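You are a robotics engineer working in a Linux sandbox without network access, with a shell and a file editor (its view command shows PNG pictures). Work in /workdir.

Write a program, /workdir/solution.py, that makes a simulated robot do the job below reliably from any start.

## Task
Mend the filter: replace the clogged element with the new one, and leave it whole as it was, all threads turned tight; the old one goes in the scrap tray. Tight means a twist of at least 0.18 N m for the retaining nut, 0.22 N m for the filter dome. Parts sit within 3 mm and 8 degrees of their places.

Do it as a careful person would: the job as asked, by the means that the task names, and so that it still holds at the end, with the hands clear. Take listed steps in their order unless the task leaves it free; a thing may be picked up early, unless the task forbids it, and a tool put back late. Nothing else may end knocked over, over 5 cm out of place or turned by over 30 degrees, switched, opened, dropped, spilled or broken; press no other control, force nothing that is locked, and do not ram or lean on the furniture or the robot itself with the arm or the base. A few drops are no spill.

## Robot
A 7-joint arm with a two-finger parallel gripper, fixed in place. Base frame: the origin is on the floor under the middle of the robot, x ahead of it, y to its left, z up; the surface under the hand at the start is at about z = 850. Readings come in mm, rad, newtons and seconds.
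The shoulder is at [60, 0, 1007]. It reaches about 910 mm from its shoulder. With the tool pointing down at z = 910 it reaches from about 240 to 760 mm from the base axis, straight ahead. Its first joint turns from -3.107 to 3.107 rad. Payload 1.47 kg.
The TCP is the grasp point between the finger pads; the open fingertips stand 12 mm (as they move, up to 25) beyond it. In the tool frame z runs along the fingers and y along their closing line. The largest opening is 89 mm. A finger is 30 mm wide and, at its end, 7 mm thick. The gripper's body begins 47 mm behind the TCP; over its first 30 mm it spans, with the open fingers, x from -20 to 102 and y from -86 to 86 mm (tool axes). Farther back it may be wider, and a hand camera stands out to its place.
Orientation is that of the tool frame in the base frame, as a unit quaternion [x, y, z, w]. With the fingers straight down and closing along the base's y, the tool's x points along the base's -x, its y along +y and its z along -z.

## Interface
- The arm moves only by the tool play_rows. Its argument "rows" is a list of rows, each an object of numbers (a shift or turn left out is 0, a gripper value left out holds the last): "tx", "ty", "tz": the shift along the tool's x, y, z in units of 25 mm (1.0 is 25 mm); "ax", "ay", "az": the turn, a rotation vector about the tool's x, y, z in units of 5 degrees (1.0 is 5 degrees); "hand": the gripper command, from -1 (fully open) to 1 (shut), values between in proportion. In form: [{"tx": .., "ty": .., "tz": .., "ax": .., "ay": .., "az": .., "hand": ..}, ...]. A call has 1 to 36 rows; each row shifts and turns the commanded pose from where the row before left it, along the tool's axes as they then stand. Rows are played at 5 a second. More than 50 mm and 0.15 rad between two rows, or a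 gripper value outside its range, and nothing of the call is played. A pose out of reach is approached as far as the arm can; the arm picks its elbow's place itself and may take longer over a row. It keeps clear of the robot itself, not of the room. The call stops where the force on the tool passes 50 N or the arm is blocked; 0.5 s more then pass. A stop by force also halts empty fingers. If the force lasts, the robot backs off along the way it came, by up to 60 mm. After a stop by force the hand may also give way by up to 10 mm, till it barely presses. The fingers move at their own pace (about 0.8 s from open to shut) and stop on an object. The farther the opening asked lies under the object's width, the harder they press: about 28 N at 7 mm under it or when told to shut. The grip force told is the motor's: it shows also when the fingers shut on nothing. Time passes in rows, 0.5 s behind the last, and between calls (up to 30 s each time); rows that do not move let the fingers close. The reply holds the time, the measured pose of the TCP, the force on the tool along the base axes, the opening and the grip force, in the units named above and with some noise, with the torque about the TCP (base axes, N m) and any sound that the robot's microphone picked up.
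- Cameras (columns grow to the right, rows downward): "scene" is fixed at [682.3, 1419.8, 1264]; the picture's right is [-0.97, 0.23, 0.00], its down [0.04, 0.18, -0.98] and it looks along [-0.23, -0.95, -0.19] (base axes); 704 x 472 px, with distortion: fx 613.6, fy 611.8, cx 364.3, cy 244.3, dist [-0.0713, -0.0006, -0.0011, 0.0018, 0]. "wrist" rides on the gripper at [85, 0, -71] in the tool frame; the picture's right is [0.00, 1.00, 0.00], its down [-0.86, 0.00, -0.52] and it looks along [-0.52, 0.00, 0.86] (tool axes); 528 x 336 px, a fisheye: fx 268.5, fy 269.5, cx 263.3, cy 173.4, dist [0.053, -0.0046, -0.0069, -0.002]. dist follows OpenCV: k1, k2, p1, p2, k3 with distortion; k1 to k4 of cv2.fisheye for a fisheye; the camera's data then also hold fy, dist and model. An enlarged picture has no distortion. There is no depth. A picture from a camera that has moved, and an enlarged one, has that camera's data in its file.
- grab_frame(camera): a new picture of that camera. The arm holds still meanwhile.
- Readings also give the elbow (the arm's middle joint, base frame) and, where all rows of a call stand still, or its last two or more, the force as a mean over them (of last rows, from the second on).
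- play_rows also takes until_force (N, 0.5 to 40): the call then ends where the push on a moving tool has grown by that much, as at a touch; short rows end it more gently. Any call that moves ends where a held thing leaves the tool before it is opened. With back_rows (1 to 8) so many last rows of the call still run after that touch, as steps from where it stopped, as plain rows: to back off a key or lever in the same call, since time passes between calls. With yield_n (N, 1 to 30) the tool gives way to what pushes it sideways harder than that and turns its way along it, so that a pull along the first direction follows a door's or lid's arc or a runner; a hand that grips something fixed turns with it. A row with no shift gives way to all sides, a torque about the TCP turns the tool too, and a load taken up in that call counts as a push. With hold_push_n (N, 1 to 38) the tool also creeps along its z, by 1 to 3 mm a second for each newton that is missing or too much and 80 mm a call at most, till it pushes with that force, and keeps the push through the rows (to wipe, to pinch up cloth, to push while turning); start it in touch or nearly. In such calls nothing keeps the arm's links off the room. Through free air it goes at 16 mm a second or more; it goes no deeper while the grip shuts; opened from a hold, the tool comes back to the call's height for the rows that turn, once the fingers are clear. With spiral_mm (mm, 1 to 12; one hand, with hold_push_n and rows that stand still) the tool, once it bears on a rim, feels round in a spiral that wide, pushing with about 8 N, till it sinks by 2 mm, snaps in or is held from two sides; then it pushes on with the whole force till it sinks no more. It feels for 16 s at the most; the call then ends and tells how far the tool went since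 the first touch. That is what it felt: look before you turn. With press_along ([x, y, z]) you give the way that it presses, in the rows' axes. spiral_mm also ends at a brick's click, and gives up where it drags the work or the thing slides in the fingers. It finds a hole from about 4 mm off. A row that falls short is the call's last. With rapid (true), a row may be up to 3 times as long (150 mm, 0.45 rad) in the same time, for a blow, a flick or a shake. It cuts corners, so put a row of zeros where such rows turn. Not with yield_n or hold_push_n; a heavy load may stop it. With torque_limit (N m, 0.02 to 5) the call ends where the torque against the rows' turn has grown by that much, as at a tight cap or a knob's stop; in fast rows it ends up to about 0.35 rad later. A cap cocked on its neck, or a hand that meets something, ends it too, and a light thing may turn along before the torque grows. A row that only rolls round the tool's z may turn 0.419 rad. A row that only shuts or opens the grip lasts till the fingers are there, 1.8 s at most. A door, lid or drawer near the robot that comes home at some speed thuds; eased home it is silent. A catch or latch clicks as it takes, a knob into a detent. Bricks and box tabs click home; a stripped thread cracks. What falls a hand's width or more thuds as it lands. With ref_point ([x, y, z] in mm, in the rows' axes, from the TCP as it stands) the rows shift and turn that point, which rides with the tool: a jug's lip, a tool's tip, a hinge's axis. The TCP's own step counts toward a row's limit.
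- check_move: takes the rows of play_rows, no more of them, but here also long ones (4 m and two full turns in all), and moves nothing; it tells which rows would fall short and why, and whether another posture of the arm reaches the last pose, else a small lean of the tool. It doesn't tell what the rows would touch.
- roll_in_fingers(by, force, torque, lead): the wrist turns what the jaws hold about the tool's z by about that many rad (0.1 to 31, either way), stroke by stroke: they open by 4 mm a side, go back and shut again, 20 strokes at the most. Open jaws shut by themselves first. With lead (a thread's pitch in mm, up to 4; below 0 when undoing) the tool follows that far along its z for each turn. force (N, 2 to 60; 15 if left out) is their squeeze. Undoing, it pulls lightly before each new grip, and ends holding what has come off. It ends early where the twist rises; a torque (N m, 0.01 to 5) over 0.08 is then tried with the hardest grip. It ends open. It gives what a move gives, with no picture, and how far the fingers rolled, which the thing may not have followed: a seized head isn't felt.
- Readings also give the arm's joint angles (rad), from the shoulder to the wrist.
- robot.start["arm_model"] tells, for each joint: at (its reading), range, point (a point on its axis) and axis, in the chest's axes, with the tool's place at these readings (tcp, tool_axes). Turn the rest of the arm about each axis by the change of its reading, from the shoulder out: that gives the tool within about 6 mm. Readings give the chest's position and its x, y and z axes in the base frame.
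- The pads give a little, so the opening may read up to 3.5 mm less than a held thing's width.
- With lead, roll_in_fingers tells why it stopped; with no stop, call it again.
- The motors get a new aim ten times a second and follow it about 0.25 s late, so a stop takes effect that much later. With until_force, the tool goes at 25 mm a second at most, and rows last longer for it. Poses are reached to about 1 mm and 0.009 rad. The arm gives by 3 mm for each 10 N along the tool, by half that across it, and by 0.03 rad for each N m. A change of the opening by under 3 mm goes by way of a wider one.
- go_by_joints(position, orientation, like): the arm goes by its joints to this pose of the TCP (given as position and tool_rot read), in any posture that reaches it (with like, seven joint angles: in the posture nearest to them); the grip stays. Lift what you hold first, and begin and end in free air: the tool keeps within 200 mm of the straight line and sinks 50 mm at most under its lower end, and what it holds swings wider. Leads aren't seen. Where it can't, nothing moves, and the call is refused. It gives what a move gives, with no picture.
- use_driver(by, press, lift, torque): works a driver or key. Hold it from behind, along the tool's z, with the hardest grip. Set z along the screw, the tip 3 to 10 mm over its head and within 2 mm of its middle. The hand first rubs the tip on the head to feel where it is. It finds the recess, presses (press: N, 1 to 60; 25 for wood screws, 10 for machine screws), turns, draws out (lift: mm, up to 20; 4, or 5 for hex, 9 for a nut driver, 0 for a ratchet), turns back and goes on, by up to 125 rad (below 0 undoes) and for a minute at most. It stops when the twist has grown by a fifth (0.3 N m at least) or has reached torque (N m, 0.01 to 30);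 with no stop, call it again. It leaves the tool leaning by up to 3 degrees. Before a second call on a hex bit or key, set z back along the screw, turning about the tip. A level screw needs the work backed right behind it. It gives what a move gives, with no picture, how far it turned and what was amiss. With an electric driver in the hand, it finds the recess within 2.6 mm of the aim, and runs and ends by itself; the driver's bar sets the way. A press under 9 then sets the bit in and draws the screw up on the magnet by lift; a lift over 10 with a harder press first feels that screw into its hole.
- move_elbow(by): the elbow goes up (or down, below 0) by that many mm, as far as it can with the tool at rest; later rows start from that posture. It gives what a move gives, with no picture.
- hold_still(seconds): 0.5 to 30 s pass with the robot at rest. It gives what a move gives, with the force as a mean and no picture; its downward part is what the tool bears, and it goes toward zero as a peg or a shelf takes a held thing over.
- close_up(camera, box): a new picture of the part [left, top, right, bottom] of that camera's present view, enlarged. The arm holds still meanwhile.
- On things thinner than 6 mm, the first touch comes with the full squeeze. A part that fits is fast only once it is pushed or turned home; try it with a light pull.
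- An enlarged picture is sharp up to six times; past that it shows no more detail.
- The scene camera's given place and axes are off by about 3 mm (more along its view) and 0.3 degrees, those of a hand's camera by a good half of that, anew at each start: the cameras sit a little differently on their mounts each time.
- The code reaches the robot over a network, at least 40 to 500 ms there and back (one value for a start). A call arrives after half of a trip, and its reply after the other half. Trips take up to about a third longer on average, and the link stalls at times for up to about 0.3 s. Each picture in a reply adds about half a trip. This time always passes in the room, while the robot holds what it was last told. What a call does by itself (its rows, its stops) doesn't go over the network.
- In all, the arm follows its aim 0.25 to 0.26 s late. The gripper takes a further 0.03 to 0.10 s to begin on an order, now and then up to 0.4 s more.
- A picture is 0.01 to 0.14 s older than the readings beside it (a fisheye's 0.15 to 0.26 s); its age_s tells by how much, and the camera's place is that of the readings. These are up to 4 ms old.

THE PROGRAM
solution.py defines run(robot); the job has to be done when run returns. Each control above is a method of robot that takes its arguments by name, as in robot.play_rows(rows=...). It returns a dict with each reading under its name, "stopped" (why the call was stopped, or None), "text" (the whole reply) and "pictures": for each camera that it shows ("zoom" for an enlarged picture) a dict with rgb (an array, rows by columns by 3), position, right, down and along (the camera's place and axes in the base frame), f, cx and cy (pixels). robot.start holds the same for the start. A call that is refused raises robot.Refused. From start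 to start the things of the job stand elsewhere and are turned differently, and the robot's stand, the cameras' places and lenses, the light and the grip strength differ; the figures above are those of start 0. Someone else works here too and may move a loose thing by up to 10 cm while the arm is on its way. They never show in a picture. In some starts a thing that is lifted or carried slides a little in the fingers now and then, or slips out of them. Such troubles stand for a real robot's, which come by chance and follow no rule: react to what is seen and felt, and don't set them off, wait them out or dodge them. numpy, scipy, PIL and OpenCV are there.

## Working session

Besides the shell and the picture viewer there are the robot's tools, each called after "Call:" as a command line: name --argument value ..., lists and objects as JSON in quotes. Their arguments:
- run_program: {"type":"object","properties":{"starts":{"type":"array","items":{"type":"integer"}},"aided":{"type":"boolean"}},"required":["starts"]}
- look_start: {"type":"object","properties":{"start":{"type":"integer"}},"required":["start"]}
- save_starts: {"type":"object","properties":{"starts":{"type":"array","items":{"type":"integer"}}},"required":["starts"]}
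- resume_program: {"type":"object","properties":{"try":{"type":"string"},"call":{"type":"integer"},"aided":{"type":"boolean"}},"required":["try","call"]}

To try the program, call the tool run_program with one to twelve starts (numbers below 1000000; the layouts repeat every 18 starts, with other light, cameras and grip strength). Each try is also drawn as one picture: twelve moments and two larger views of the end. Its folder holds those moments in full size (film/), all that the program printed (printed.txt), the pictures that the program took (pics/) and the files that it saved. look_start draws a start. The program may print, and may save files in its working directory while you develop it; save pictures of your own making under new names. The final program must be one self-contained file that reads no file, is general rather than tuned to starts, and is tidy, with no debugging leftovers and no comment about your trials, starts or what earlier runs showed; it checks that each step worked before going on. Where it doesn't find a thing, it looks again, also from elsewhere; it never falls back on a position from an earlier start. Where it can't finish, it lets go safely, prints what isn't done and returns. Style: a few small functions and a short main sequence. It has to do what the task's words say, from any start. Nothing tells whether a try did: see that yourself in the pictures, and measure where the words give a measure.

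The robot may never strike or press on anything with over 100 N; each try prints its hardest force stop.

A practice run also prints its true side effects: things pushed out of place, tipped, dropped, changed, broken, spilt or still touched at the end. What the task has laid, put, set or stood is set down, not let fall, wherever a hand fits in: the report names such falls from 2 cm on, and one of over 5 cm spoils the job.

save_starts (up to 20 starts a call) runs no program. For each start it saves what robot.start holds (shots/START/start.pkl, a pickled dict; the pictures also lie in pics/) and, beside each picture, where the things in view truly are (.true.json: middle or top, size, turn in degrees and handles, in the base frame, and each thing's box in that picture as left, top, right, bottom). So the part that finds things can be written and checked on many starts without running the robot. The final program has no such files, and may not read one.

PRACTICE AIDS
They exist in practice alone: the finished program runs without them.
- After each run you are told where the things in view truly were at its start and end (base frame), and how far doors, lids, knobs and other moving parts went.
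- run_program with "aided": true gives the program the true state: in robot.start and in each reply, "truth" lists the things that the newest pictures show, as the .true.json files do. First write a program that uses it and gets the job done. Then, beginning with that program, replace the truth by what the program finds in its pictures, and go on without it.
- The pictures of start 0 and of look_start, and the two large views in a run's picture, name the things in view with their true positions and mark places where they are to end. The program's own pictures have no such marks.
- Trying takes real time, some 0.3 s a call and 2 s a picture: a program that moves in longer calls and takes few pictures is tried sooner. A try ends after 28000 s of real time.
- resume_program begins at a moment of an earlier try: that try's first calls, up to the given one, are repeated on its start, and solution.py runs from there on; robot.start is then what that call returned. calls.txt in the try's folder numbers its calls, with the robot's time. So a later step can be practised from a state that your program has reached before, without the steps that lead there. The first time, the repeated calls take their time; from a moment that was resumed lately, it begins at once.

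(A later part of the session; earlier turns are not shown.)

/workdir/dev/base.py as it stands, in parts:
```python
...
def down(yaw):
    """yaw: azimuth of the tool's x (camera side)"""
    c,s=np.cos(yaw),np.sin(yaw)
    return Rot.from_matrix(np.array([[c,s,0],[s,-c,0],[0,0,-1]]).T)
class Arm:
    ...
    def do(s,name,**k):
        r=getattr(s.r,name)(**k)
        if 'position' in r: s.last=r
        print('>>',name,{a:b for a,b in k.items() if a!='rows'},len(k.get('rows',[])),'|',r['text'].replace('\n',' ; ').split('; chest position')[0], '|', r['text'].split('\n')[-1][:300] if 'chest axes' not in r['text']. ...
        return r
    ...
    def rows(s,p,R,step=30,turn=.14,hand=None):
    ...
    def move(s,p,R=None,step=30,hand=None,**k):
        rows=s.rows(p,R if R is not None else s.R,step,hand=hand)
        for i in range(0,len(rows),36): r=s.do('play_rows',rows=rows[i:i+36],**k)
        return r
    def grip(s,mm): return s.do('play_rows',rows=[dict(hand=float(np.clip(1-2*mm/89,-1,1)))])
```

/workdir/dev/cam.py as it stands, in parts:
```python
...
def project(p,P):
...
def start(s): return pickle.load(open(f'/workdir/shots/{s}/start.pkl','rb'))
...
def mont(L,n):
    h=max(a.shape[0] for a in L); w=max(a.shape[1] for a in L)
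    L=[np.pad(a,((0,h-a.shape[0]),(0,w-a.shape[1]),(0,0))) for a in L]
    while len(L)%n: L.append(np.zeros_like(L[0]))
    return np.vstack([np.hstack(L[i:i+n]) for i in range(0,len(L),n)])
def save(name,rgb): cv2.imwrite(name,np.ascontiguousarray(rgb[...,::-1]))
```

```bash
cd /workdir; ls runs/003_start2 runs/003_start2/*/; cat runs/003_start2/calls.txt; cut -c1-700 runs/003_start2/printed.txt | head -12; cd dev; python3 -c "
from cam import *
import glob
L=[cv2.imread(f)[...,::-1] for f in sorted(glob.glob('../runs/003_start2/pics/*zoom*.png'))]
save('o.png',mont(L,2))"
```

```text
runs/003_start2:
calls.txt
film
film.png
pics
printed.txt
solution.py

runs/003_start2/film/:
00_0s.png
01_0s.png
02_0s.png
03_5s.png
04_5s.png
05_5s.png
06_5s.png
07_5s.png
08_5s.png
09_8s.png
10_8s.png
11_8s.png

runs/003_start2/pics/:
000_scene.json
000_scene.png
000_wrist.json
000_wrist.png
001_zoom.json
001_zoom.png
004_wrist.json
004_wrist.png
005_zoom.json
005_zoom.png
008_wrist.json
008_wrist.png
009_zoom.json
009_zoom.png
010_zoom.json
010_zoom.png
012_wrist.json
012_wrist.png
1 0.1 s close_up
2 1.5 s play_rows
3 3.6 s play_rows
4 3.7 s grab_frame
5 3.9 s close_up
6 5.2 s play_rows
7 5.4 s grab_frame
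8 5.6 s close_up
9 5.9 s close_up
10 7.4 s play_rows
11 7.6 s grab_frame
[{'name': 'new element', 'centre': [629.0, 427.0, 870.0], 'size': [32.0, 32.0, 40.0], 'yaw': 125.0, 'tilt': 0, 'foot_top_z': [850.0, 890.0]}, {'name': 'retaining nut', 'centre': [566.0, 325.0, 943.0], 'size': [30.0, 30.0, 15.0], 'yaw': -135.0, 'tilt': 0, 'foot_top_z': [936.0, 951.0]}, {'name': 'filter dome', 'centre': [566.0, 325.0, 922.0], 'size': [57.0, 57.0, 76.0], 'yaw': -135.0, 'tilt': 0, 'foot_top_z': [884.0, 960.0]}, {'name': 'clogged element', 'centre': [566.0, 325.0, 916.0], 'size': [32.0, 32.0, 40.0], 'yaw': -135.0, 'tilt': 0, 'foot_top_z': [896.0, 936.0]}, {'name': 'vac scrap', 'top': [484.0, 216.0, 854.0], 'size': [89.0, 114.0], 'yaw': -135.0}, {'name': 'scrap tray', 'centre': [4
>> close_up {'camera': 'scene', 'box': [80, 150, 340, 400]} 0 | 1.85 times; it has an f, cx and cy of its own | 1.85 times; it has an f, cx and cy of its own None ['zoom']
>> play_rows {} 3 | t: 1.5 ; position: [400.3, 379.9, 1151.4] ; tool_rot: [-0.001, 1.0, 0.001, 0.0] ; force: [-0.2, 0.7, -0.5] ; wrist_torque: [0.02, -0.02, -0.01] ; opening: 88.8 ; gripper_force: 0.0 ; joint angles: [0.878, 0.168, -0.044, 1.304, 0.009, 1.67, -2.307] ; elbow: [126.0, 75.1, 1286.5] ; joints allow a turn about the tool's z of: [5.411, -0.698]  |  None []
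>> play_rows {} 7 | t: 3.6 ; position: [566.4, 324.6, 1099.7] ; tool_rot: [0.0, 1.0, 0.0, -0.001] ; force: [-0.3, 0.2, 0.4] ; wrist_torque: [0.0, -0.04, 0.01] ; opening: 88.8 ; gripper_force: 0.0 ; joint angles: [0.628, 0.531, -0.103, 0.935, 0.052, 1.677, -2.597] ; elbow: [221.3, 108.2, 1233.0] ; joints allow a turn about the tool's z of: [5.934, -0.524]  |  None []
>> grab_frame {'camera': 'wrist'} 0 | taken | taken None ['wrist']
>> close_up {'camera': 'wrist', 'box': [194, 45, 334, 185]} 0 | 3.45 times; it has an f, cx and cy of its own | 3.45 times; it has an f, cx and cy of its own None ['zoom']
>> play_rows {} 3 | t: 5.2 ; position: [566.2, 324.1, 1010.2] ; tool_rot: [0.0, 1.0, 0.0, 0.001] ; force: [0.7, -0.2, 0.9] ; wrist_torque: [0.02, 0.01, 0.0] ; opening: 88.8 ; gripper_force: 0.3 ; joint angles: [0.672, 0.449, -0.14, 1.325, 0.061, 1.372, -2.608] ; elbow: [198.4, 107.4, 1248.8] ; joints allow a turn about the tool's z of: [6.109, -0.524]  |  None []
>> grab_frame {'camera': 'wrist'} 0 | taken | taken None ['wrist']
>> close_up {'camera': 'wrist', 'box': [175, 69, 355, 249]} 0 | 2.71 times; it has an f, cx and cy of its own | 2.71 times; it has an f, cx and cy of its own None ['zoom']
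{'position': array([ 480.9,  323.2, 1079. ]), 'right': array([-7.e-04,  1.e+00,  3.e-04]), 'down': array([8.560e-01, 5.000e-04, 5.171e-01]), 'along': array([ 5.171e-01,  6.000e-04, -8.560e-01]), 'f': 728.8, 'cx': 258.3, 'cy': 308.3, 'age_s': 0.206, 'rgb': (528, 528, 3)}
2.71 times; it has an f, cx and cy of its own
dict_keys(['stopped', 'text', '2.71 times; it has an f, cx and cy of its own', 'truth', 'pictures'])
```

View /workdir/dev/o.png

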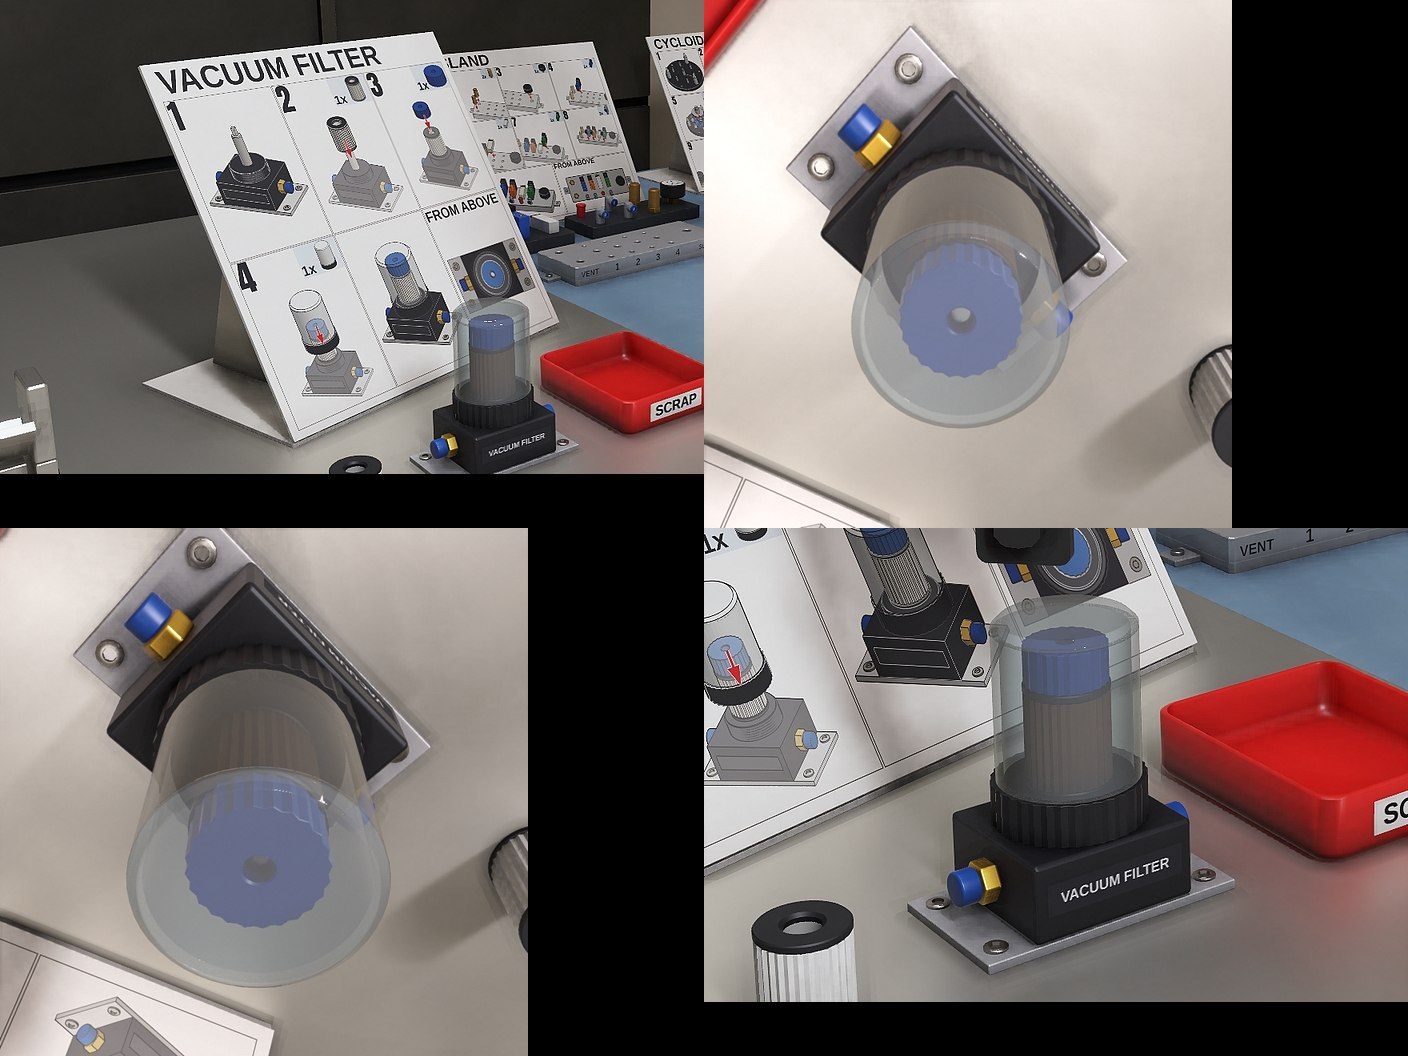

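```bash
cd /workdir/dev; cat > ex.py <<'E'
def zoom(a,P,half):
    pic=a.do('grab_frame',camera='wrist')['pictures']['wrist']
    u,v=project(pic,P); u=np.clip(u,half,528-half); v=np.clip(v,half,336-half)
    return a.do('close_up',camera='wrist',box=[int(u-half),int(v-half),int(u+half),int(v+half)])
def szoom(a,P,half):
    pic=a.scene
    u,v=project(pic,P); u=np.clip(u,half,704-half); v=np.clip(v,half,472-half)
    return a.do('close_up',camera='scene',box=[int(u-half),int(v-half),int(u+half),int(v+half)])
def tr(r):
    for t in r.get('truth',[]):
        if t['name'] in('retaining nut','filter dome','clogged element','new element'): print('     ',t['name'],t['centre'],t['yaw'],t['tilt'])
E
cat base.py cam.py ex.py > ../solution.py; cat >> ../solution.py <<'E'
def run(robot):
    a=Arm(robot); a.scene=robot.start['pictures']['scene']
    F=np.array([566,325,0.])
    Y=down(np.radians(135))
    a.move([400,380,1150],Y)
    a.move(F+[0,0,1010],Y)
    a.grip(70)
    a.move(F+[0,0,940],Y,step=10)
    zoom(a,F+[0,0,940],110)
    tr(szoom(a,F+[0,0,940],70))
    for i in range(6):
        r=a.do('roll_in_fingers',by=-6.28,lead=-2,force=20)
        print(r['text'])
        tr(szoom(a,F+[0,0,940],70))
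        if r['opening']<52: break
E
```

```text
(no output)
```

Call:
run_program --starts '[2]' --aided true

```text
start 2: the program ran to its end; ended at 182 s after 17 calls; force stops 0; side effects: none; picture: runs/004_start2/film.png
truly, at the start (base frame, mm): new element middle [629.0, 427.0, 870.0], turned 125.0 degrees; retaining nut middle [566.0, 325.0, 943.0], turned -135.0 degrees; filter dome middle [566.0, 325.0, 922.0], turned -135.0 degrees; clogged element middle [566.0, 325.0, 916.0], turned -135.0 degrees; vac scrap top [484.0, 216.0, 854.0], turned -135.0 degrees; scrap tray middle [484.0, 216.0, 864.0], turned -135.0 degrees
truly, at the end (base frame, mm): new element middle [629.0, 427.0, 870.0], turned 125.0 degrees; retaining nut middle [566.0, 325.0, 943.0], turned -135.0 degrees; filter dome middle [566.0, 325.0, 928.0], turned 95.0 degrees; clogged element middle [566.0, 325.0, 916.0], turned -135.0 degrees; vac scrap top [484.0, 216.0, 854.0], turned -135.0 degrees; leaflet middle [723.0, 155.0, 983.0], turned -119.0 degrees; scrap tray middle [484.0, 216.0, 864.0], turned -135.0 degrees
133.2 ; position: [564.8, 326.7, 954.9] ; tool_rot: [-0.211, 0.978, -0.003, 0.009] ; force: [-0.8, -0.3, -1.3] ; wrist_torque: [-0.01, 0.03, 0.01] ; opening: 52.8 ; gripper_force: 27.2 ; joint angles: [0.12, 0.517, 0.604, 1.475, -0.314, 1.232, -2.801] ; elbow: [235.8, 51.5, 1241.3]  | stopped: it has come off its thread and is still held it has come off its thread and is still held []
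t: 133.2
position: [564.8, 326.7, 954.9]
tool_rot: [-0.211, 0.978, -0.003, 0.009]
force: [-0.8, -0.3, -1.3]
wrist_torque: [-0.01, 0.03, 0.01]
opening: 52.8
gripper_force: 27.2
joint angles: [0.12, 0.517, 0.604, 1.475, -0.314, 1.232, -2.801]
elbow: [235.8, 51.5, 1241.3]
chest position: [-0.1, 0.0, 1007.0]
chest axes: [[1.0, 0.0, 0.0], [0.0, 1.0, 0.0], [0.0, 0.0, 1.0]]
fingers rolled: -4.363
strokes: 2
stopped: it has come off its thread and is still held
>> close_up {'camera': 'scene', 'box': [213, 254, 353, 394]} 0 | 3.33 times; it has an f, cx and cy of its own | 3.33 times; it has an f, cx and cy of its own None ['zoom']
      new element [629.0, 427.0, 870.0] 125.0 0
      retaining nut [566.0, 325.0, 943.0] -135.0 0
      filter dome [565.0, 326.0, 934.0] 116.0 2
      clogged element [566.0, 325.0, 916.0] -135.0 0
>> roll_in_fingers {'by': -6.28, 'lead': -2, 'force': 20} 0 | t: 181.8 ; position: [608.8, 296.3, 959.2] ; tool_rot: [0.593, 0.805, -0.003, 0.005] ; force: [0.4, -0.2, 0.3] ; mean force: [0.02, -0.03, 0.09] ; wrist_torque: [0.0, 0.02, -0.03] ; opening: 0.1 ; gripper_force: 21.4 ; joint angles: [0.281, 0.567, 0.312, 1.309, -0.185, 1.293, -1.272] ; elbow: [246.2, 66.5, 1225.1]  | stopped: the grip shut on nothing the grip shut on nothing []
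t: 181.8
position: [608.8, 296.3, 959.2]
tool_rot: [0.593, 0.805, -0.003, 0.005]
force: [0.4, -0.2, 0.3]
mean force: [0.02, -0.03, 0.09]
wrist_torque: [0.0, 0.02, -0.03]
opening: 0.1
gripper_force: 21.4
joint angles: [0.281, 0.567, 0.312, 1.309, -0.185, 1.293, -1.272]
elbow: [246.2, 66.5, 1225.1]
chest position: [-0.1, 0.0, 1007.0]
chest axes: [[1.0, 0.0, 0.0], [0.0, 1.0, 0.0], [0.0, 0.0, 1.0]]
fingers rolled: -2.374
strokes: 3
stopped: the grip shut on nothing
>> close_up {'camera': 'scene', 'box': [213, 254, 353, 394]} 0 | 3.33 times; it has an f, cx and cy of its own | 3.33 times; it has an f, cx and cy of its own None ['zoom']
      new element [629.0, 427.0, 870.0] 125.0 0
      retaining nut [566.0, 325.0, 943.0] -135.0 0
      filter dome [566.0, 325.0, 928.0] 95.0 0
      clogged element [566.0, 325.0, 916.0] -135.0 0
```

```bash
cd /workdir; grep -E '^>>|dome' runs/004_start2/printed.txt | cut -c1-560; cat runs/004_start2/calls.txt
```

```text
>> play_rows {} 6 | t: 1.9 ; position: [400.9, 379.7, 1149.6] ; tool_rot: [0.384, 0.923, -0.001, 0.0] ; force: [0.4, -0.9, -0.1] ; wrist_torque: [0.0, 0.0, -0.01] ; opening: 88.8 ; gripper_force: 0.0 ; joint angles: [0.902, 0.169, -0.075, 1.309, 0.012, 1.665, -1.522] ; elbow: [125.8, 78.5, 1285.4] ; joints allow a turn about the tool's z of: [4.538, -1.571]  |  None []
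>> play_rows {} 8 | t: 4.1 ; position: [565.7, 326.0, 1010.7] ; tool_rot: [0.383, 0.924, 0.0, 0.0] ; force: [0.2, 0.5, -0.1] ; wrist_torque: [-0.01, -0.02, 0.0] ; opening: 88.8 ; gripper_force: 0.1 ; joint angles: [0.672, 0.454, -0.138, 1.316, 0.061, 1.377, -1.819] ; elbow: [203.6, 106.1, 1248.4] ; joints allow a turn about the tool's z of: [5.236, -1.222]  |  None []
>> play_rows {} 1 | t: 5.2 ; position: [565.5, 326.0, 1010.0] ; tool_rot: [0.383, 0.924, 0.0, 0.0] ; force: [0.7, 0.2, 0.0] ; mean force: [-0.22, -0.29, 0.5] ; wrist_torque: [0.01, -0.01, 0.0] ; opening: 70.1 ; gripper_force: 0.1 ; joint angles: [0.674, 0.452, -0.138, 1.318, 0.061, 1.375, -1.819] ; elbow: [203.6, 106.1, 1248.4] ; joints allow a turn about the tool's z of: [5.236, -1.222]  |  None []
>> play_rows {} 8 | t: 7.5 ; position: [566.4, 326.6, 940.7] ; tool_rot: [0.383, 0.924, -0.001, 0.0] ; force: [0.3, -0.7, 0.4] ; wrist_torque: [0.0, 0.01, 0.0] ; opening: 70.1 ; gripper_force: 0.1 ; joint angles: [0.703, 0.478, -0.169, 1.482, 0.084, 1.19, -1.833] ; elbow: [204.1, 112.0, 1241.6] ; joints allow a turn about the tool's z of: [5.236, -1.222]  |  None []
>> grab_frame {'camera': 'wrist'} 0 | taken | taken None ['wrist']
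>> close_up {'camera': 'wrist', 'box': [151, 116, 371, 336]} 0 | 2.03 times; it has an f, cx and cy of its own | 2.03 times; it has an f, cx and cy of its own None ['zoom']
>> close_up {'camera': 'scene', 'box': [213, 254, 353, 394]} 0 | 3.33 times; it has an f, cx and cy of its own | 3.33 times; it has an f, cx and cy of its own None ['zoom']
      filter dome [566.0, 325.0, 922.0] -135.0 0
>> roll_in_fingers {'by': -6.28, 'lead': -2, 'force': 20} 0 | t: 48.5 ; position: [565.8, 325.3, 942.9] ; tool_rot: [0.385, 0.923, -0.003, -0.003] ; force: [0.3, 0.9, 0.2] ; mean force: [0.11, -0.19, -0.16] ; wrist_torque: [0.01, 0.0, -0.01] ; opening: 66.1 ; gripper_force: 0.0 ; joint angles: [0.471, 0.476, 0.127, 1.473, -0.059, 1.204, -1.744] ; elbow: [221.3, 90.2, 1244.8]  | strokes: 4 None []
>> close_up {'camera': 'scene', 'box': [213, 254, 353, 394]} 0 | 3.33 times; it has an f, cx and cy of its own | 3.33 times; it has an f, cx and cy of its own None ['zoom']
      filter dome [566.0, 325.0, 924.0] -134.0 0
>> roll_in_fingers {'by': -6.28, 'lead': -2, 'force': 20} 0 | t: 81.3 ; position: [565.4, 326.6, 945.7] ; tool_rot: [0.384, 0.923, -0.003, 0.002] ; force: [-0.1, -0.2, -0.4] ; mean force: [0.11, 0.1, 0.06] ; wrist_torque: [0.01, -0.04, -0.01] ; opening: 66.8 ; gripper_force: 0.1 ; joint angles: [0.354, 0.482, 0.288, 1.473, -0.148, 1.208, -1.688] ; elbow: [222.5, 78.0, 1245.0]  | strokes: 3 None []
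>> close_up {'camera': 'scene', 'box': [213, 254, 353, 394]} 0 | 3.33 times; it has an f, cx and cy of its own | 3.33 times; it has an f, cx and cy of its own None ['zoom']
      filter dome [566.0, 325.0, 926.0] -134.0 0
>> roll_in_fingers {'by': -6.28, 'lead': -2, 'force': 20} 0 | t: 115.1 ; position: [565.1, 325.3, 948.7] ; tool_rot: [0.388, 0.921, 0.002, 0.009] ; force: [0.0, 0.3, -0.3] ; mean force: [0.15, -0.03, -0.07] ; wrist_torque: [0.01, 0.01, -0.01] ; opening: 66.1 ; gripper_force: 0.1 ; joint angles: [0.288, 0.475, 0.374, 1.494, -0.195, 1.196, -1.651] ; elbow: [225.9, 70.5, 1244.0]  | strokes: 3 None []
>> close_up {'camera': 'scene', 'box': [213, 254, 353, 394]} 0 | 3.33 times; it has an f, cx and cy of its own | 3.33 times; it has an f, cx and cy of its own None ['zoom']
      filter dome [565.0, 326.0, 928.0] -134.0 0
>> roll_in_fingers {'by': -6.28, 'lead': -2, 'force': 20} 0 | t: 133.2 ; position: [564.8, 326.7, 954.9] ; tool_rot: [-0.211, 0.978, -0.003, 0.009] ; force: [-0.8, -0.3, -1.3] ; wrist_torque: [-0.01, 0.03, 0.01] ; opening: 52.8 ; gripper_force: 27.2 ; joint angles: [0.12, 0.517, 0.604, 1.475, -0.314, 1.232, -2.801] ; elbow: [235.8, 51.5, 1241.3]  | stopped: it has come off its thread and is still held it has come off its thread and is still held []
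>> close_up {'camera': 'scene', 'box': [213, 254, 353, 394]} 0 | 3.33 times; it has an f, cx and cy of its own | 3.33 times; it has an f, cx and cy of its own None ['zoom']
      filter dome [565.0, 326.0, 934.0] 116.0 2
>> roll_in_fingers {'by': -6.28, 'lead': -2, 'force': 20} 0 | t: 181.8 ; position: [608.8, 296.3, 959.2] ; tool_rot: [0.593, 0.805, -0.003, 0.005] ; force: [0.4, -0.2, 0.3] ; mean force: [0.02, -0.03, 0.09] ; wrist_torque: [0.0, 0.02, -0.03] ; opening: 0.1 ; gripper_force: 21.4 ; joint angles: [0.281, 0.567, 0.312, 1.309, -0.185, 1.293, -1.272] ; elbow: [246.2, 66.5, 1225.1]  | stopped: the grip shut on nothing the grip shut on nothing []
>> close_up {'camera': 'scene', 'box': [213, 254, 353, 394]} 0 | 3.33 times; it has an f, cx and cy of its own | 3.33 times; it has an f, cx and cy of its own None ['zoom']
      filter dome [566.0, 325.0, 928.0] 95.0 0
1 1.9 s play_rows
2 4.1 s play_rows
3 5.2 s play_rows
4 7.5 s play_rows
5 7.6 s grab_frame
6 7.8 s close_up
7 8.0 s close_up
8 48.5 s roll_in_fingers
9 48.6 s close_up
10 81.3 s roll_in_fingers
11 81.4 s close_up
12 115.1 s roll_in_fingers
13 115.2 s close_up
14 133.2 s roll_in_fingers
15 133.4 s close_up
16 181.8 s roll_in_fingers
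17 181.9 s close_up
```

View /workdir/runs/004_start2/film.png

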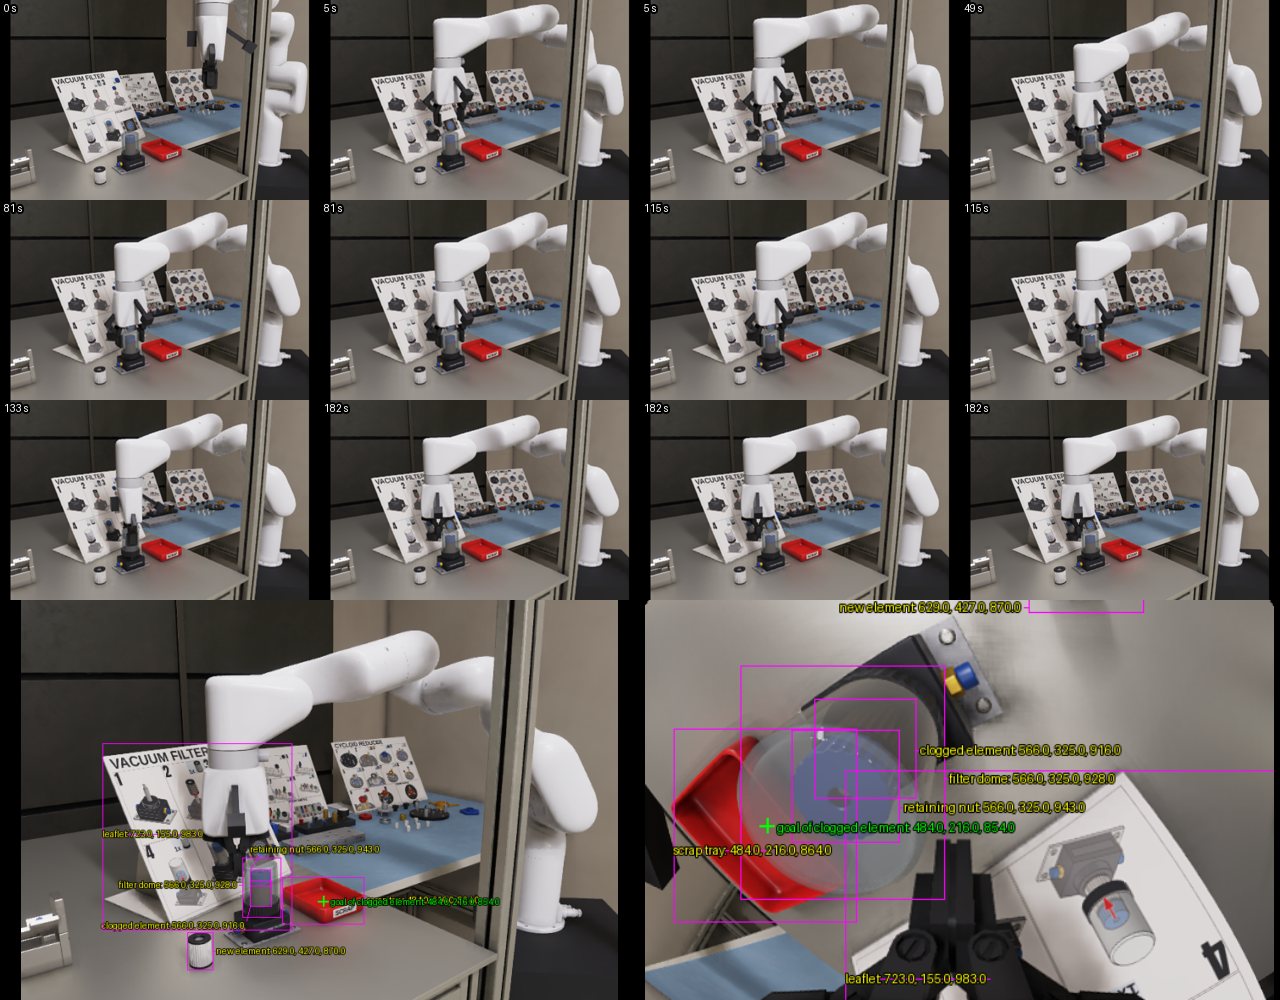

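```bash
cd /workdir/dev; sed -i "s/print('>>',name.*/print('>>',name,{a:b for a,b in k.items() if a!='rows'},len(k.get('rows',[])),'|',' ; '.join(l for l in r['text'].split('\\\\n') if not l.startswith(('chest','elbow','joints allow'))) if name not in ('grab_frame','close_up') else '')/" base.py; cat base.py cam.py ex.py > ../solution.py; cat >> ../solution.py <<'E'
def run(robot):
    a=Arm(robot); a.scene=pickle.loads(%s)
    a.last=robot.hold_still(seconds=1)
    F=np.array([566,325,0.])
    Y=down(np.radians(135))
    a.move(a.p+[0,0,75],step=10)
    tr(szoom(a,F+[0,0,980],70))
    D=np.array([470,450,0.])
    a.move(D+[0,0,a.p[2]],Y)
    a.do('hold_still',seconds=1)
    zoom(a,a.p,110)
    a.move(D+[0,0,920],Y)
    a.move(D+[0,0,895],Y,step=2,until_force=4)
    tr(szoom(a,D+[0,0,900],70))
    a.grip(75)
    a.move(D+[0,0,1000],Y)
    zoom(a,D+[0,0,900],80)
    a.move(F+[0,0,1000],Y)
    zoom(a,F+[0,0,930],80)
    a.grip(45)
    a.move(F+[0,0,957],Y)
    tr(szoom(a,F+[0,0,940],50))
    for i in range(8):
        r=a.do('roll_in_fingers',by=-6.28,lead=-1.5,force=20)
        tr(szoom(a,F+[0,0,940],50))
        if r['stopped']: break
E
python3 - <<'E'
import pickle
from cam import *
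p=start(2)['pictures']['scene']; p={k:(v.tolist() if hasattr(v,'tolist') else v) for k,v in p.items() if k!='rgb'}
s=open('../solution.py').read().replace('pickle.loads(%s)',repr(p)); open('../solution.py','w').write(s)
open('scene2.txt','w').write('SC='+repr(p)+'\n')
E
```

```text
(no output)
```

Call:
resume_program --try "004_start2" --call 14 --aided true

```text
start 2: the program ran to its end; ended at 181 s after 22 calls; force stops 0; side effects: none; picture: runs/005_start2/film.png
truly, at the start (base frame, mm): new element middle [629.0, 427.0, 870.0], turned 125.0 degrees; retaining nut middle [566.0, 325.0, 943.0], turned -135.0 degrees; filter dome middle [566.0, 325.0, 922.0], turned -135.0 degrees; clogged element middle [566.0, 325.0, 916.0], turned -135.0 degrees; vac scrap top [484.0, 216.0, 854.0], turned -135.0 degrees; scrap tray middle [484.0, 216.0, 864.0], turned -135.0 degrees
truly, at the end (base frame, mm): new element middle [629.0, 427.0, 870.0], turned 125.0 degrees; retaining nut middle [566.0, 325.0, 943.0], turned -135.0 degrees; filter dome middle [566.0, 325.0, 928.0], turned -145.0 degrees; clogged element middle [566.0, 325.0, 916.0], turned -135.0 degrees; vac scrap top [484.0, 216.0, 854.0], turned -135.0 degrees; scrap tray middle [484.0, 216.0, 864.0], turned -135.0 degrees; leaflet middle [723.0, 155.0, 983.0], turned -119.0 degrees
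003, 0.002] ; force: [-0.4, 0.0, 0.3] ; mean force: [-0.08, 0.14, -0.03] ; wrist_torque: [-0.01, 0.01, 0.01] ; opening: 74.7 ; gripper_force: 0.1 ; joint angles: [0.466, 0.569, 0.469, 1.539, -0.281, 1.093, -1.358]
>> play_rows {} 4 | t: 174.3 ; position: [469.5, 448.2, 999.9] ; tool_rot: [0.382, 0.924, -0.002, 0.001] ; force: [-0.3, -1.2, 0.0] ; wrist_torque: [0.03, -0.03, -0.01] ; opening: 74.7 ; gripper_force: 0.1 ; joint angles: [0.483, 0.518, 0.494, 1.304, -0.243, 1.381, -1.389]
>> grab_frame {'camera': 'wrist'} 0 | 
>> close_up {'camera': 'wrist', 'box': [186, 68, 346, 228]} 0 | 
>> play_rows {} 6 | t: 176.7 ; position: [565.6, 325.9, 1001.1] ; tool_rot: [0.381, 0.925, 0.003, -0.002] ; force: [-0.4, 0.7, 0.2] ; wrist_torque: [-0.05, 0.0, 0.0] ; opening: 74.7 ; gripper_force: 0.1 ; joint angles: [0.246, 0.482, 0.445, 1.344, -0.199, 1.358, -1.672]
>> grab_frame {'camera': 'wrist'} 0 | 
>> close_up {'camera': 'wrist', 'box': [183, 92, 343, 252]} 0 | 
>> play_rows {} 1 | t: 178.4 ; position: [566.0, 325.4, 1001.2] ; tool_rot: [0.382, 0.924, 0.001, -0.001] ; force: [-0.8, -0.4, -0.3] ; mean force: [0.02, -0.19, -0.2] ; wrist_torque: [0.02, 0.0, 0.0] ; opening: 45.0 ; gripper_force: 0.0 ; joint angles: [0.248, 0.48, 0.443, 1.344, -0.201, 1.36, -1.669]
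>> play_rows {} 2 | t: 179.5 ; position: [565.4, 326.0, 986.7] ; tool_rot: [0.384, 0.924, -0.003, 0.003] ; force: [-13.6, -10.1, 42.4] ; wrist_torque: [-0.79, 0.83, -0.04] ; opening: 51.4 ; gripper_force: 15.8 ; joint angles: [0.253, 0.49, 0.44, 1.374, -0.216, 1.326, -1.655]
>> close_up {'camera': 'scene', 'box': [233, 274, 333, 374]} 0 | 
      new element [629.0, 427.0, 870.0] 125.0 0
      retaining nut [566.0, 325.0, 943.0] -135.0 0
      filter dome [566.0, 325.0, 928.0] -147.0 0
      clogged element [566.0, 325.0, 916.0] -135.0 0
>> roll_in_fingers {'by': -6.28, 'lead': -1.5, 'force': 20} 0 | t: 181.1 ; position: [564.5, 326.2, 990.8] ; tool_rot: [0.384, 0.923, -0.01, -0.003] ; force: [0.3, -0.2, 0.2] ; mean force: [4.0, 4.08, 22.57] ; wrist_torque: [0.01, -0.03, 0.01] ; opening: 0.0 ; gripper_force: 21.0 ; joint angles: [0.26, 0.501, 0.438, 1.339, -0.215, 1.368, -1.656] ; fingers rolled: 0.0 ; strokes: 0 ; stopped: the grip shut on nothing
>> close_up {'camera': 'scene', 'box': [233, 274, 333, 374]} 0 | 
      new element [629.0, 427.0, 870.0] 125.0 0
      retaining nut [566.0, 325.0, 943.0] -135.0 0
      filter dome [566.0, 325.0, 928.0] -145.0 0
      clogged element [566.0, 325.0, 916.0] -135.0 0
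```

```bash
cd /workdir; grep -E '^>>|dome' runs/005_start2/printed.txt | cut -c1-330 | head -14; cat runs/005_start2/calls.txt | head -20
```

```text
>> play_rows {} 8 | t: 162.7 ; position: [564.6, 326.6, 1026.2] ; tool_rot: [0.273, 0.962, -0.005, 0.003] ; force: [0.6, 0.0, 0.4] ; wrist_torque: [-0.01, 0.01, 0.03] ; opening: 65.8 ; gripper_force: 0.0 ; joint angles: [0.25, 0.49, 0.473, 1.262, -0.229, 1.443, -1.885]
>> close_up {'camera': 'scene', 'box': [211, 225, 351, 365]} 0 | 
      filter dome [566.0, 325.0, 928.0] -147.0 0
>> play_rows {} 6 | t: 164.8 ; position: [472.0, 449.9, 1027.5] ; tool_rot: [0.383, 0.924, -0.003, 0.001] ; force: [0.2, 1.2, 0.6] ; wrist_torque: [0.02, -0.01, 0.02] ; opening: 65.8 ; gripper_force: 0.0 ; joint angles: [0.51, 0.538, 0.487, 1.192, -0.248, 1.473, -1.391]
>> hold_still {'seconds': 1} 0 | t: 166.4 ; position: [471.6, 450.0, 1027.3] ; tool_rot: [0.383, 0.924, -0.003, 0.001] ; force: [0.5, -0.5, -0.3] ; mean force: [0.08, 0.15, 0.01] ; wrist_torque: [-0.02, 0.01, -0.01] ; opening: 65.8 ; gripper_force: 0.0 ; joint angles: [0.508, 0.536, 0.489, 1.194, -0.246, 1.473, -1.395]
>> grab_frame {'camera': 'wrist'} 0 | 
>> close_up {'camera': 'wrist', 'box': [154, 116, 374, 336]} 0 | 
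>> play_rows {} 4 | t: 168.3 ; position: [468.7, 452.3, 920.7] ; tool_rot: [0.383, 0.924, 0.001, -0.002] ; force: [0.0, 1.1, 1.3] ; wrist_torque: [0.02, -0.01, 0.02] ; opening: 65.8 ; gripper_force: 0.1 ; joint angles: [0.475, 0.559, 0.478, 1.473, -0.265, 1.173, -1.365]
>> play_rows {'until_force': 4} 13 | t: 171.6 ; position: [469.6, 448.2, 893.3] ; tool_rot: [0.383, 0.924, 0.003, 0.002] ; force: [0.3, -0.9, -0.2] ; wrist_torque: [0.0, -0.03, -0.02] ; opening: 65.8 ; gripper_force: 0.1 ; joint angles: [0.466, 0.569, 0.469, 1.539, -0.281, 1.093, -1.356]
>> close_up {'camera': 'scene', 'box': [273, 332, 413, 472]} 0 | 
      filter dome [566.0, 325.0, 928.0] -147.0 0
>> play_rows {} 1 | t: 172.9 ; position: [469.5, 448.2, 893.3] ; tool_rot: [0.382, 0.924, 0.003, 0.002] ; force: [-0.4, 0.0, 0.3] ; mean force: [-0.08, 0.14, -0.03] ; wrist_torque: [-0.01, 0.01, 0.01] ; opening: 74.7 ; gripper_force: 0.1 ; joint angles: [0.466, 0.569, 0.469, 1.539, -0.281, 1.093, -1.358]
>> play_rows {} 4 | t: 174.3 ; position: [469.5, 448.2, 999.9] ; tool_rot: [0.382, 0.924, -0.002, 0.001] ; force: [-0.3, -1.2, 0.0] ; wrist_torque: [0.03, -0.03, -0.01] ; opening: 74.7 ; gripper_force: 0.1 ; joint angles: [0.483, 0.518, 0.494, 1.304, -0.243, 1.381, -1.389]
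>> grab_frame {'camera': 'wrist'} 0 | 
1 1.9 s play_rows
2 4.1 s play_rows
3 5.2 s play_rows
4 7.4 s play_rows
5 7.5 s grab_frame
6 7.7 s close_up
7 8.0 s close_up
8 48.4 s roll_in_fingers
9 48.4 s close_up
10 81.1 s roll_in_fingers
11 81.2 s close_up
12 115.9 s roll_in_fingers
13 115.9 s close_up
14 158.7 s roll_in_fingers
15 160.4 s hold_still
16 162.7 s play_rows
17 162.8 s close_up
18 164.8 s play_rows
19 166.4 s hold_still
20 166.6 s grab_frame
```

```bash
cd /workdir/dev; cat base.py cam.py ex.py scene2.txt > ../solution.py; cat >> ../solution.py <<'E'
def run(robot):
    a=Arm(robot); a.scene=SC
    Y=down(np.radians(135))
    def show(tag,tp):
        print(tag,np.round(a.p-tp,1),np.round((a.R*Y.inv()).as_rotvec()*1000,0),a.last['t'])
    def q(name,**k): a.last=getattr(robot,name)(**k); return a.last
    rng=np.random.default_rng(0)
    T=np.array([470,400,1000.])
    q('play_rows',rows=a.rows(T,Y)); show('go',T)
    for i in range(3): q('hold_still',seconds=.5); show('hold',T)
    for i in range(5): q('play_rows',rows=[{}]); show('zero',T)
    for i in range(5): q('play_rows',rows=a.rows(T,Y)); show('fix',T)
    for i in range(8): q('play_rows',rows=[{'tz':.4*(-1)**i}]); show('blind',T-[0,0,10*(1-i%2)])
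    for i in range(6): q('play_rows',rows=[{'tx':.012}]); show('tiny',T)
    for j in range(4):
        T=np.array([470,400,1000.])+rng.uniform(-60,60,3)
        q('play_rows',rows=a.rows(T,Y)); show('go',T)
        for i in range(3): q('play_rows',rows=a.rows(T,Y)); show('fix',T)
    T=np.array([470,400,1000.])
    q('play_rows',rows=a.rows(T,Y)); show('go',T)
    for i in range(12): q('play_rows',rows=[{'tz':.2}]); show('down',T-[0,0,5*i+5])
    print(robot.check_move(rows=[{'tx':-20}]))
    r=q('move_elbow',by=-50); print(r['text'])
    r=q('move_elbow',by=80); print(r['text'])
    r=q('play_rows',rows=[{'hand':1}]); print(r['text'])
    a.move([470,400,1000],Y); szoom(a,[470,400,1050],120)
    a.move([470,400,1000],down(np.radians(45))); szoom(a,[470,400,1050],120)
    a.grip(89); szoom(a,[470,400,1050],120)
    a.grip(32); szoom(a,[470,400,1050],120)
E
```

```text
(no output)
```

Call:
run_program --starts '[2]' --aided true

```text
start 2: the program ran to its end; ended at 68 s after 69 calls; force stops 0; side effects: none; picture: runs/006_start2/film.png
truly, at the start (base frame, mm): new element middle [629.0, 427.0, 870.0], turned 125.0 degrees; retaining nut middle [566.0, 325.0, 943.0], turned -135.0 degrees; filter dome middle [566.0, 325.0, 922.0], turned -135.0 degrees; clogged element middle [566.0, 325.0, 916.0], turned -135.0 degrees; vac scrap top [484.0, 216.0, 854.0], turned -135.0 degrees; scrap tray middle [484.0, 216.0, 864.0], turned -135.0 degrees
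truly, at the end (base frame, mm): new element middle [629.0, 427.0, 870.0], turned 125.0 degrees; retaining nut middle [566.0, 325.0, 943.0], turned -135.0 degrees; filter dome middle [566.0, 325.0, 922.0], turned -135.0 degrees; clogged element middle [566.0, 325.0, 916.0], turned -135.0 degrees; vac scrap top [484.0, 216.0, 854.0], turned -135.0 degrees; scrap tray middle [484.0, 216.0, 864.0], turned -135.0 degrees; leaflet middle [723.0, 155.0, 983.0], turned -119.0 degrees
something outside); the commanded pose is now the measured one
t: 57.8
position: [469.5, 399.4, 939.9]
tool_rot: [0.383, 0.924, 0.004, -0.003]
force: [-0.4, 0.1, 0.8]
wrist_torque: [0.01, -0.03, 0.0]
opening: 88.8
gripper_force: 0.1
joint angles: [1.176, 0.398, -0.487, 1.649, 0.211, 1.141, -1.721]
elbow: [146.3, 133.8, 1259.8]
out of reach, approached as far as the arm can: row 1
the forearm leant on something, up to 5 N
chest position: [-0.1, 0.0, 1007.0]
chest axes: [[1.0, 0.0, 0.0], [0.0, 1.0, 0.0], [0.0, 0.0, 1.0]]
stops so far: 1
t: 59.4
position: [469.6, 399.3, 939.8]
tool_rot: [0.383, 0.924, 0.003, -0.003]
force: [0.1, -0.5, 0.2]
mean force: [-0.02, 0.1, -0.08]
wrist_torque: [-0.02, -0.02, 0.01]
opening: 0.1
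gripper_force: 22.9
joint angles: [1.178, 0.398, -0.487, 1.649, 0.211, 1.141, -1.723]
elbow: [146.3, 133.8, 1259.8]
joints allow a turn about the tool's z of: [5.236, -1.396]
chest position: [-0.1, 0.0, 1007.0]
chest axes: [[1.0, 0.0, 0.0], [0.0, 1.0, 0.0], [0.0, 0.0, 1.0]]
stops so far: 1
>> play_rows {} 3 | t: 60.7 ; position: [469.5, 398.3, 999.2] ; tool_rot: [0.382, 0.924, 0.001, 0.0] ; force: [-0.6, -0.9, -0.8] ; wrist_torque: [0.01, -0.01, 0.01] ; opening: 0.1 ; gripper_force: 22.1 ; joint angles: [1.162, 0.361, -0.482, 1.524, 0.173, 1.297, -1.696] ; stops so far: 1
>> close_up {'camera': 'scene', 'box': [229, 139, 469, 379]} 0 | 
>> play_rows {} 12 | t: 64.0 ; position: [469.9, 401.5, 1001.3] ; tool_rot: [0.925, 0.381, 0.001, 0.0] ; force: [-0.5, 0.4, 0.3] ; wrist_torque: [-0.01, -0.01, 0.02] ; opening: 0.1 ; gripper_force: 23.1 ; joint angles: [1.316, 0.41, -0.684, 1.501, 0.264, 1.321, -0.175] ; stops so far: 1
>> close_up {'camera': 'scene', 'box': [229, 139, 469, 379]} 0 | 
>> play_rows {} 1 | t: 65.9 ; position: [469.6, 401.6, 1001.4] ; tool_rot: [0.924, 0.382, 0.001, 0.0] ; force: [-0.3, 0.2, 0.2] ; mean force: [0.01, -0.12, -0.09] ; wrist_torque: [0.03, 0.01, -0.03] ; opening: 88.8 ; gripper_force: 0.0 ; joint angles: [1.316, 0.41, -0.682, 1.503, 0.262, 1.319, -0.176] ; stops so far: 1
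>> close_up {'camera': 'scene', 'box': [229, 139, 469, 379]} 0 | 
>> play_rows {} 1 | t: 67.6 ; position: [469.6, 401.6, 1001.4] ; tool_rot: [0.924, 0.382, 0.001, 0.0] ; force: [0.2, 0.0, -0.5] ; mean force: [-0.18, -0.04, -0.14] ; wrist_torque: [0.03, -0.01, -0.02] ; opening: 31.7 ; gripper_force: 0.0 ; joint angles: [1.316, 0.41, -0.682, 1.503, 0.262, 1.319, -0.176] ; stops so far: 1
>> close_up {'camera': 'scene', 'box': [229, 139, 469, 379]} 0 |
```

```bash
cd /workdir; cut -c1-400 runs/006_start2/printed.txt | head -75;  cd dev; python3 -c "
from cam import *
import glob
L=[cv2.imread(f)[...,::-1] for f in sorted(glob.glob('../runs/006_start2/pics/*zoom*.png'))]
save('o.png',mont(L,2))"
```

```text
go [ 0.6 -0.4 -1. ] [ 3.  3. -3.] 2.3
hold [ 0.2 -0.2 -0.5] [ 3.  1. -0.] 3.4
hold [ 0.2 -0.2 -0.6] [ 3.  1. -0.] 4.6
hold [ 0.2 -0.2 -0.6] [ 3.  1. -0.] 5.8
zero [ 0.2 -0.2 -0.6] [ 3.  1. -0.] 6.6
zero [ 0.2 -0.2 -0.6] [ 3.  1. -0.] 7.5
zero [ 0.2 -0.2 -0.6] [ 3.  1. -0.] 8.3
zero [ 0.2 -0.2 -0.6] [ 3.  1. -0.] 9.2
zero [ 0.2 -0.2 -0.6] [ 3.  1. -0.] 10.0
fix [-0.2  1.  -0.1] [-4. -0. -0.] 10.9
fix [0.  0.1 1.8] [ 4.  0. -0.] 11.8
fix [-0.2 -0.9 -1.1] [-6.  2. -0.] 12.6
fix [-0.4  0.2  0.4] [ 6. -7. -2.] 13.5
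fix [ 0.3  0.4 -1.1] [-6.  7.  6.] 14.5
blind [-0.4 -0.6  0.7] [-5.  4.  6.] 15.5
blind [ 0.  -0.8 -0.3] [-5.  4.  6.] 16.4
blind [-0.2 -0.1 -0.1] [-3.  3.  6.] 17.4
blind [ 0.7 -0.2  0. ] [-3.  3.  6.] 18.2
blind [-0.2 -0.1  0.6] [-3.  3.  6.] 19.1
blind [1.1 0.2 0.7] [-3.  3.  6.] 20.0
blind [0.3 0.4 0.3] [-3.  3.  6.] 20.8
blind [0.3 0.5 0. ] [-3.  3.  6.] 21.7
tiny [0.2 0.7 0. ] [-3.  3.  6.] 22.5
tiny [0.2 0.7 0. ] [-3.  3.  6.] 23.4
tiny [0.2 0.7 0. ] [-3.  3.  6.] 24.3
tiny [-0.9  0.5  0.4] [-3.  3.  6.] 25.2
tiny [-0.8  0.4  0.2] [-3.  3.  6.] 26.0
tiny [-1.1  1.6 -0.3] [-3.  3.  6.] 26.9
go [ 0.3 -0.4  1. ] [-2. -6. -3.] 28.2
fix [-0.4  0.3 -0.7] [ 4.  5. -0.] 29.0
fix [ 0.6 -0.5  0.1] [-3. -3.  6.] 29.9
fix [-0.2 -0.5 -0.7] [-2.  1. -7.] 30.8
go [-1.   1.   0.6] [ 4.  5. -0.] 32.4
fix [ 0.4  0.4 -0.1] [-0. -6.  1.] 33.5
fix [ 0.  -0.7  0.6] [-4.  2.  1.] 34.4
fix [-0.2  0.2 -0.2] [5. 2. 1.] 35.2
go [ 0.4 -2.3  0.1] [-5.  4. -0.] 36.7
fix [-0.1  0.6  0.1] [ 5. -4.  1.] 37.5
fix [0.  0.5 0.2] [-4.  2.  1.] 38.4
fix [ 1.2  0.7 -0.9] [-2.  1.  1.] 39.2
go [-0.4 -1.1 -0.6] [ 2. -1. -7.] 40.7
fix [0.2 1.3 0.2] [-1. -2.  1.] 41.5
fix [ 0.4 -0.1  0.8] [ 0. -4.  1.] 42.4
fix [-0.5  0.1  0.1] [0. 6. 1.] 43.3
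go [-0.5 -0.7 -0.2] [ 6. -0.  1.] 44.6
down [-0.2 -0.8 -0.4] [4. 0. 1.] 45.5
down [-0.2 -0.8 -0.4] [4. 0. 1.] 46.4
down [-0.2 -0.8 -0.6] [4. 0. 1.] 47.3
down [-0.1 -0.6 -0.9] [4. 0. 1.] 48.1
down [ 0.  -0.1 -0.3] [4. 0. 1.] 49.0
down [-1.2 -0.7 -0.4] [4. 0. 1.] 49.8
down [ 0.3 -0.1  0.6] [4. 0. 1.] 50.7
down [-0.5 -0.2  0.1] [4. 0. 1.] 51.6
down [ 0.1 -1.3 -1. ] [4. 0. 1.] 52.4
down [ 0.2 -1.1 -0.8] [4. 0. 1.] 53.3
down [ 0.   0.  -1.5] [4. 0. 1.] 54.1
down [-1.1 -0.2 -0.4] [4. 0. 1.] 55.0
{'stopped': None, 'text': 'would fall short: row 1 (row 1: the arm is stretched; short by 101.0 mm and 0.0 rad; no clear posture reaches the last pose from here; it does with the tool turned by [0.0, -0.524, 0.0] rad about the base axes)', 'would fall short': 'row 1 (row 1: the arm is stretched; short by 101.0 mm and 0.0 rad; no clear posture reaches the last pose from here; it does with the tool 
t: 56.6
position: [469.6, 399.3, 939.7]
tool_rot: [0.382, 0.924, 0.003, -0.003]
force: [0.6, -0.5, 0.1]
wrist_torque: [0.02, -0.01, 0.03]
opening: 88.8
gripper_force: 0.0
joint angles: [1.353, 0.45, -0.712, 1.642, 0.325, 1.164, -1.794]
elbow: [126.3, 152.5, 1253.5]
out of reach, approached as far as the arm can: row 1
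the forearm leant on something, up to 25 N
chest position: [0.0, -0.1, 1007.0]
chest axes: [[1.0, 0.0001, -0.0001], [-0.0001, 1.0, 0.0001], [0.0001, -0.0001, 1.0]]
stops so far: 1
stopped: the arm was blocked (forearm on something outside); the commanded pose is now the measured one
t: 57.8
position: [469.5, 399.4, 939.9]
```

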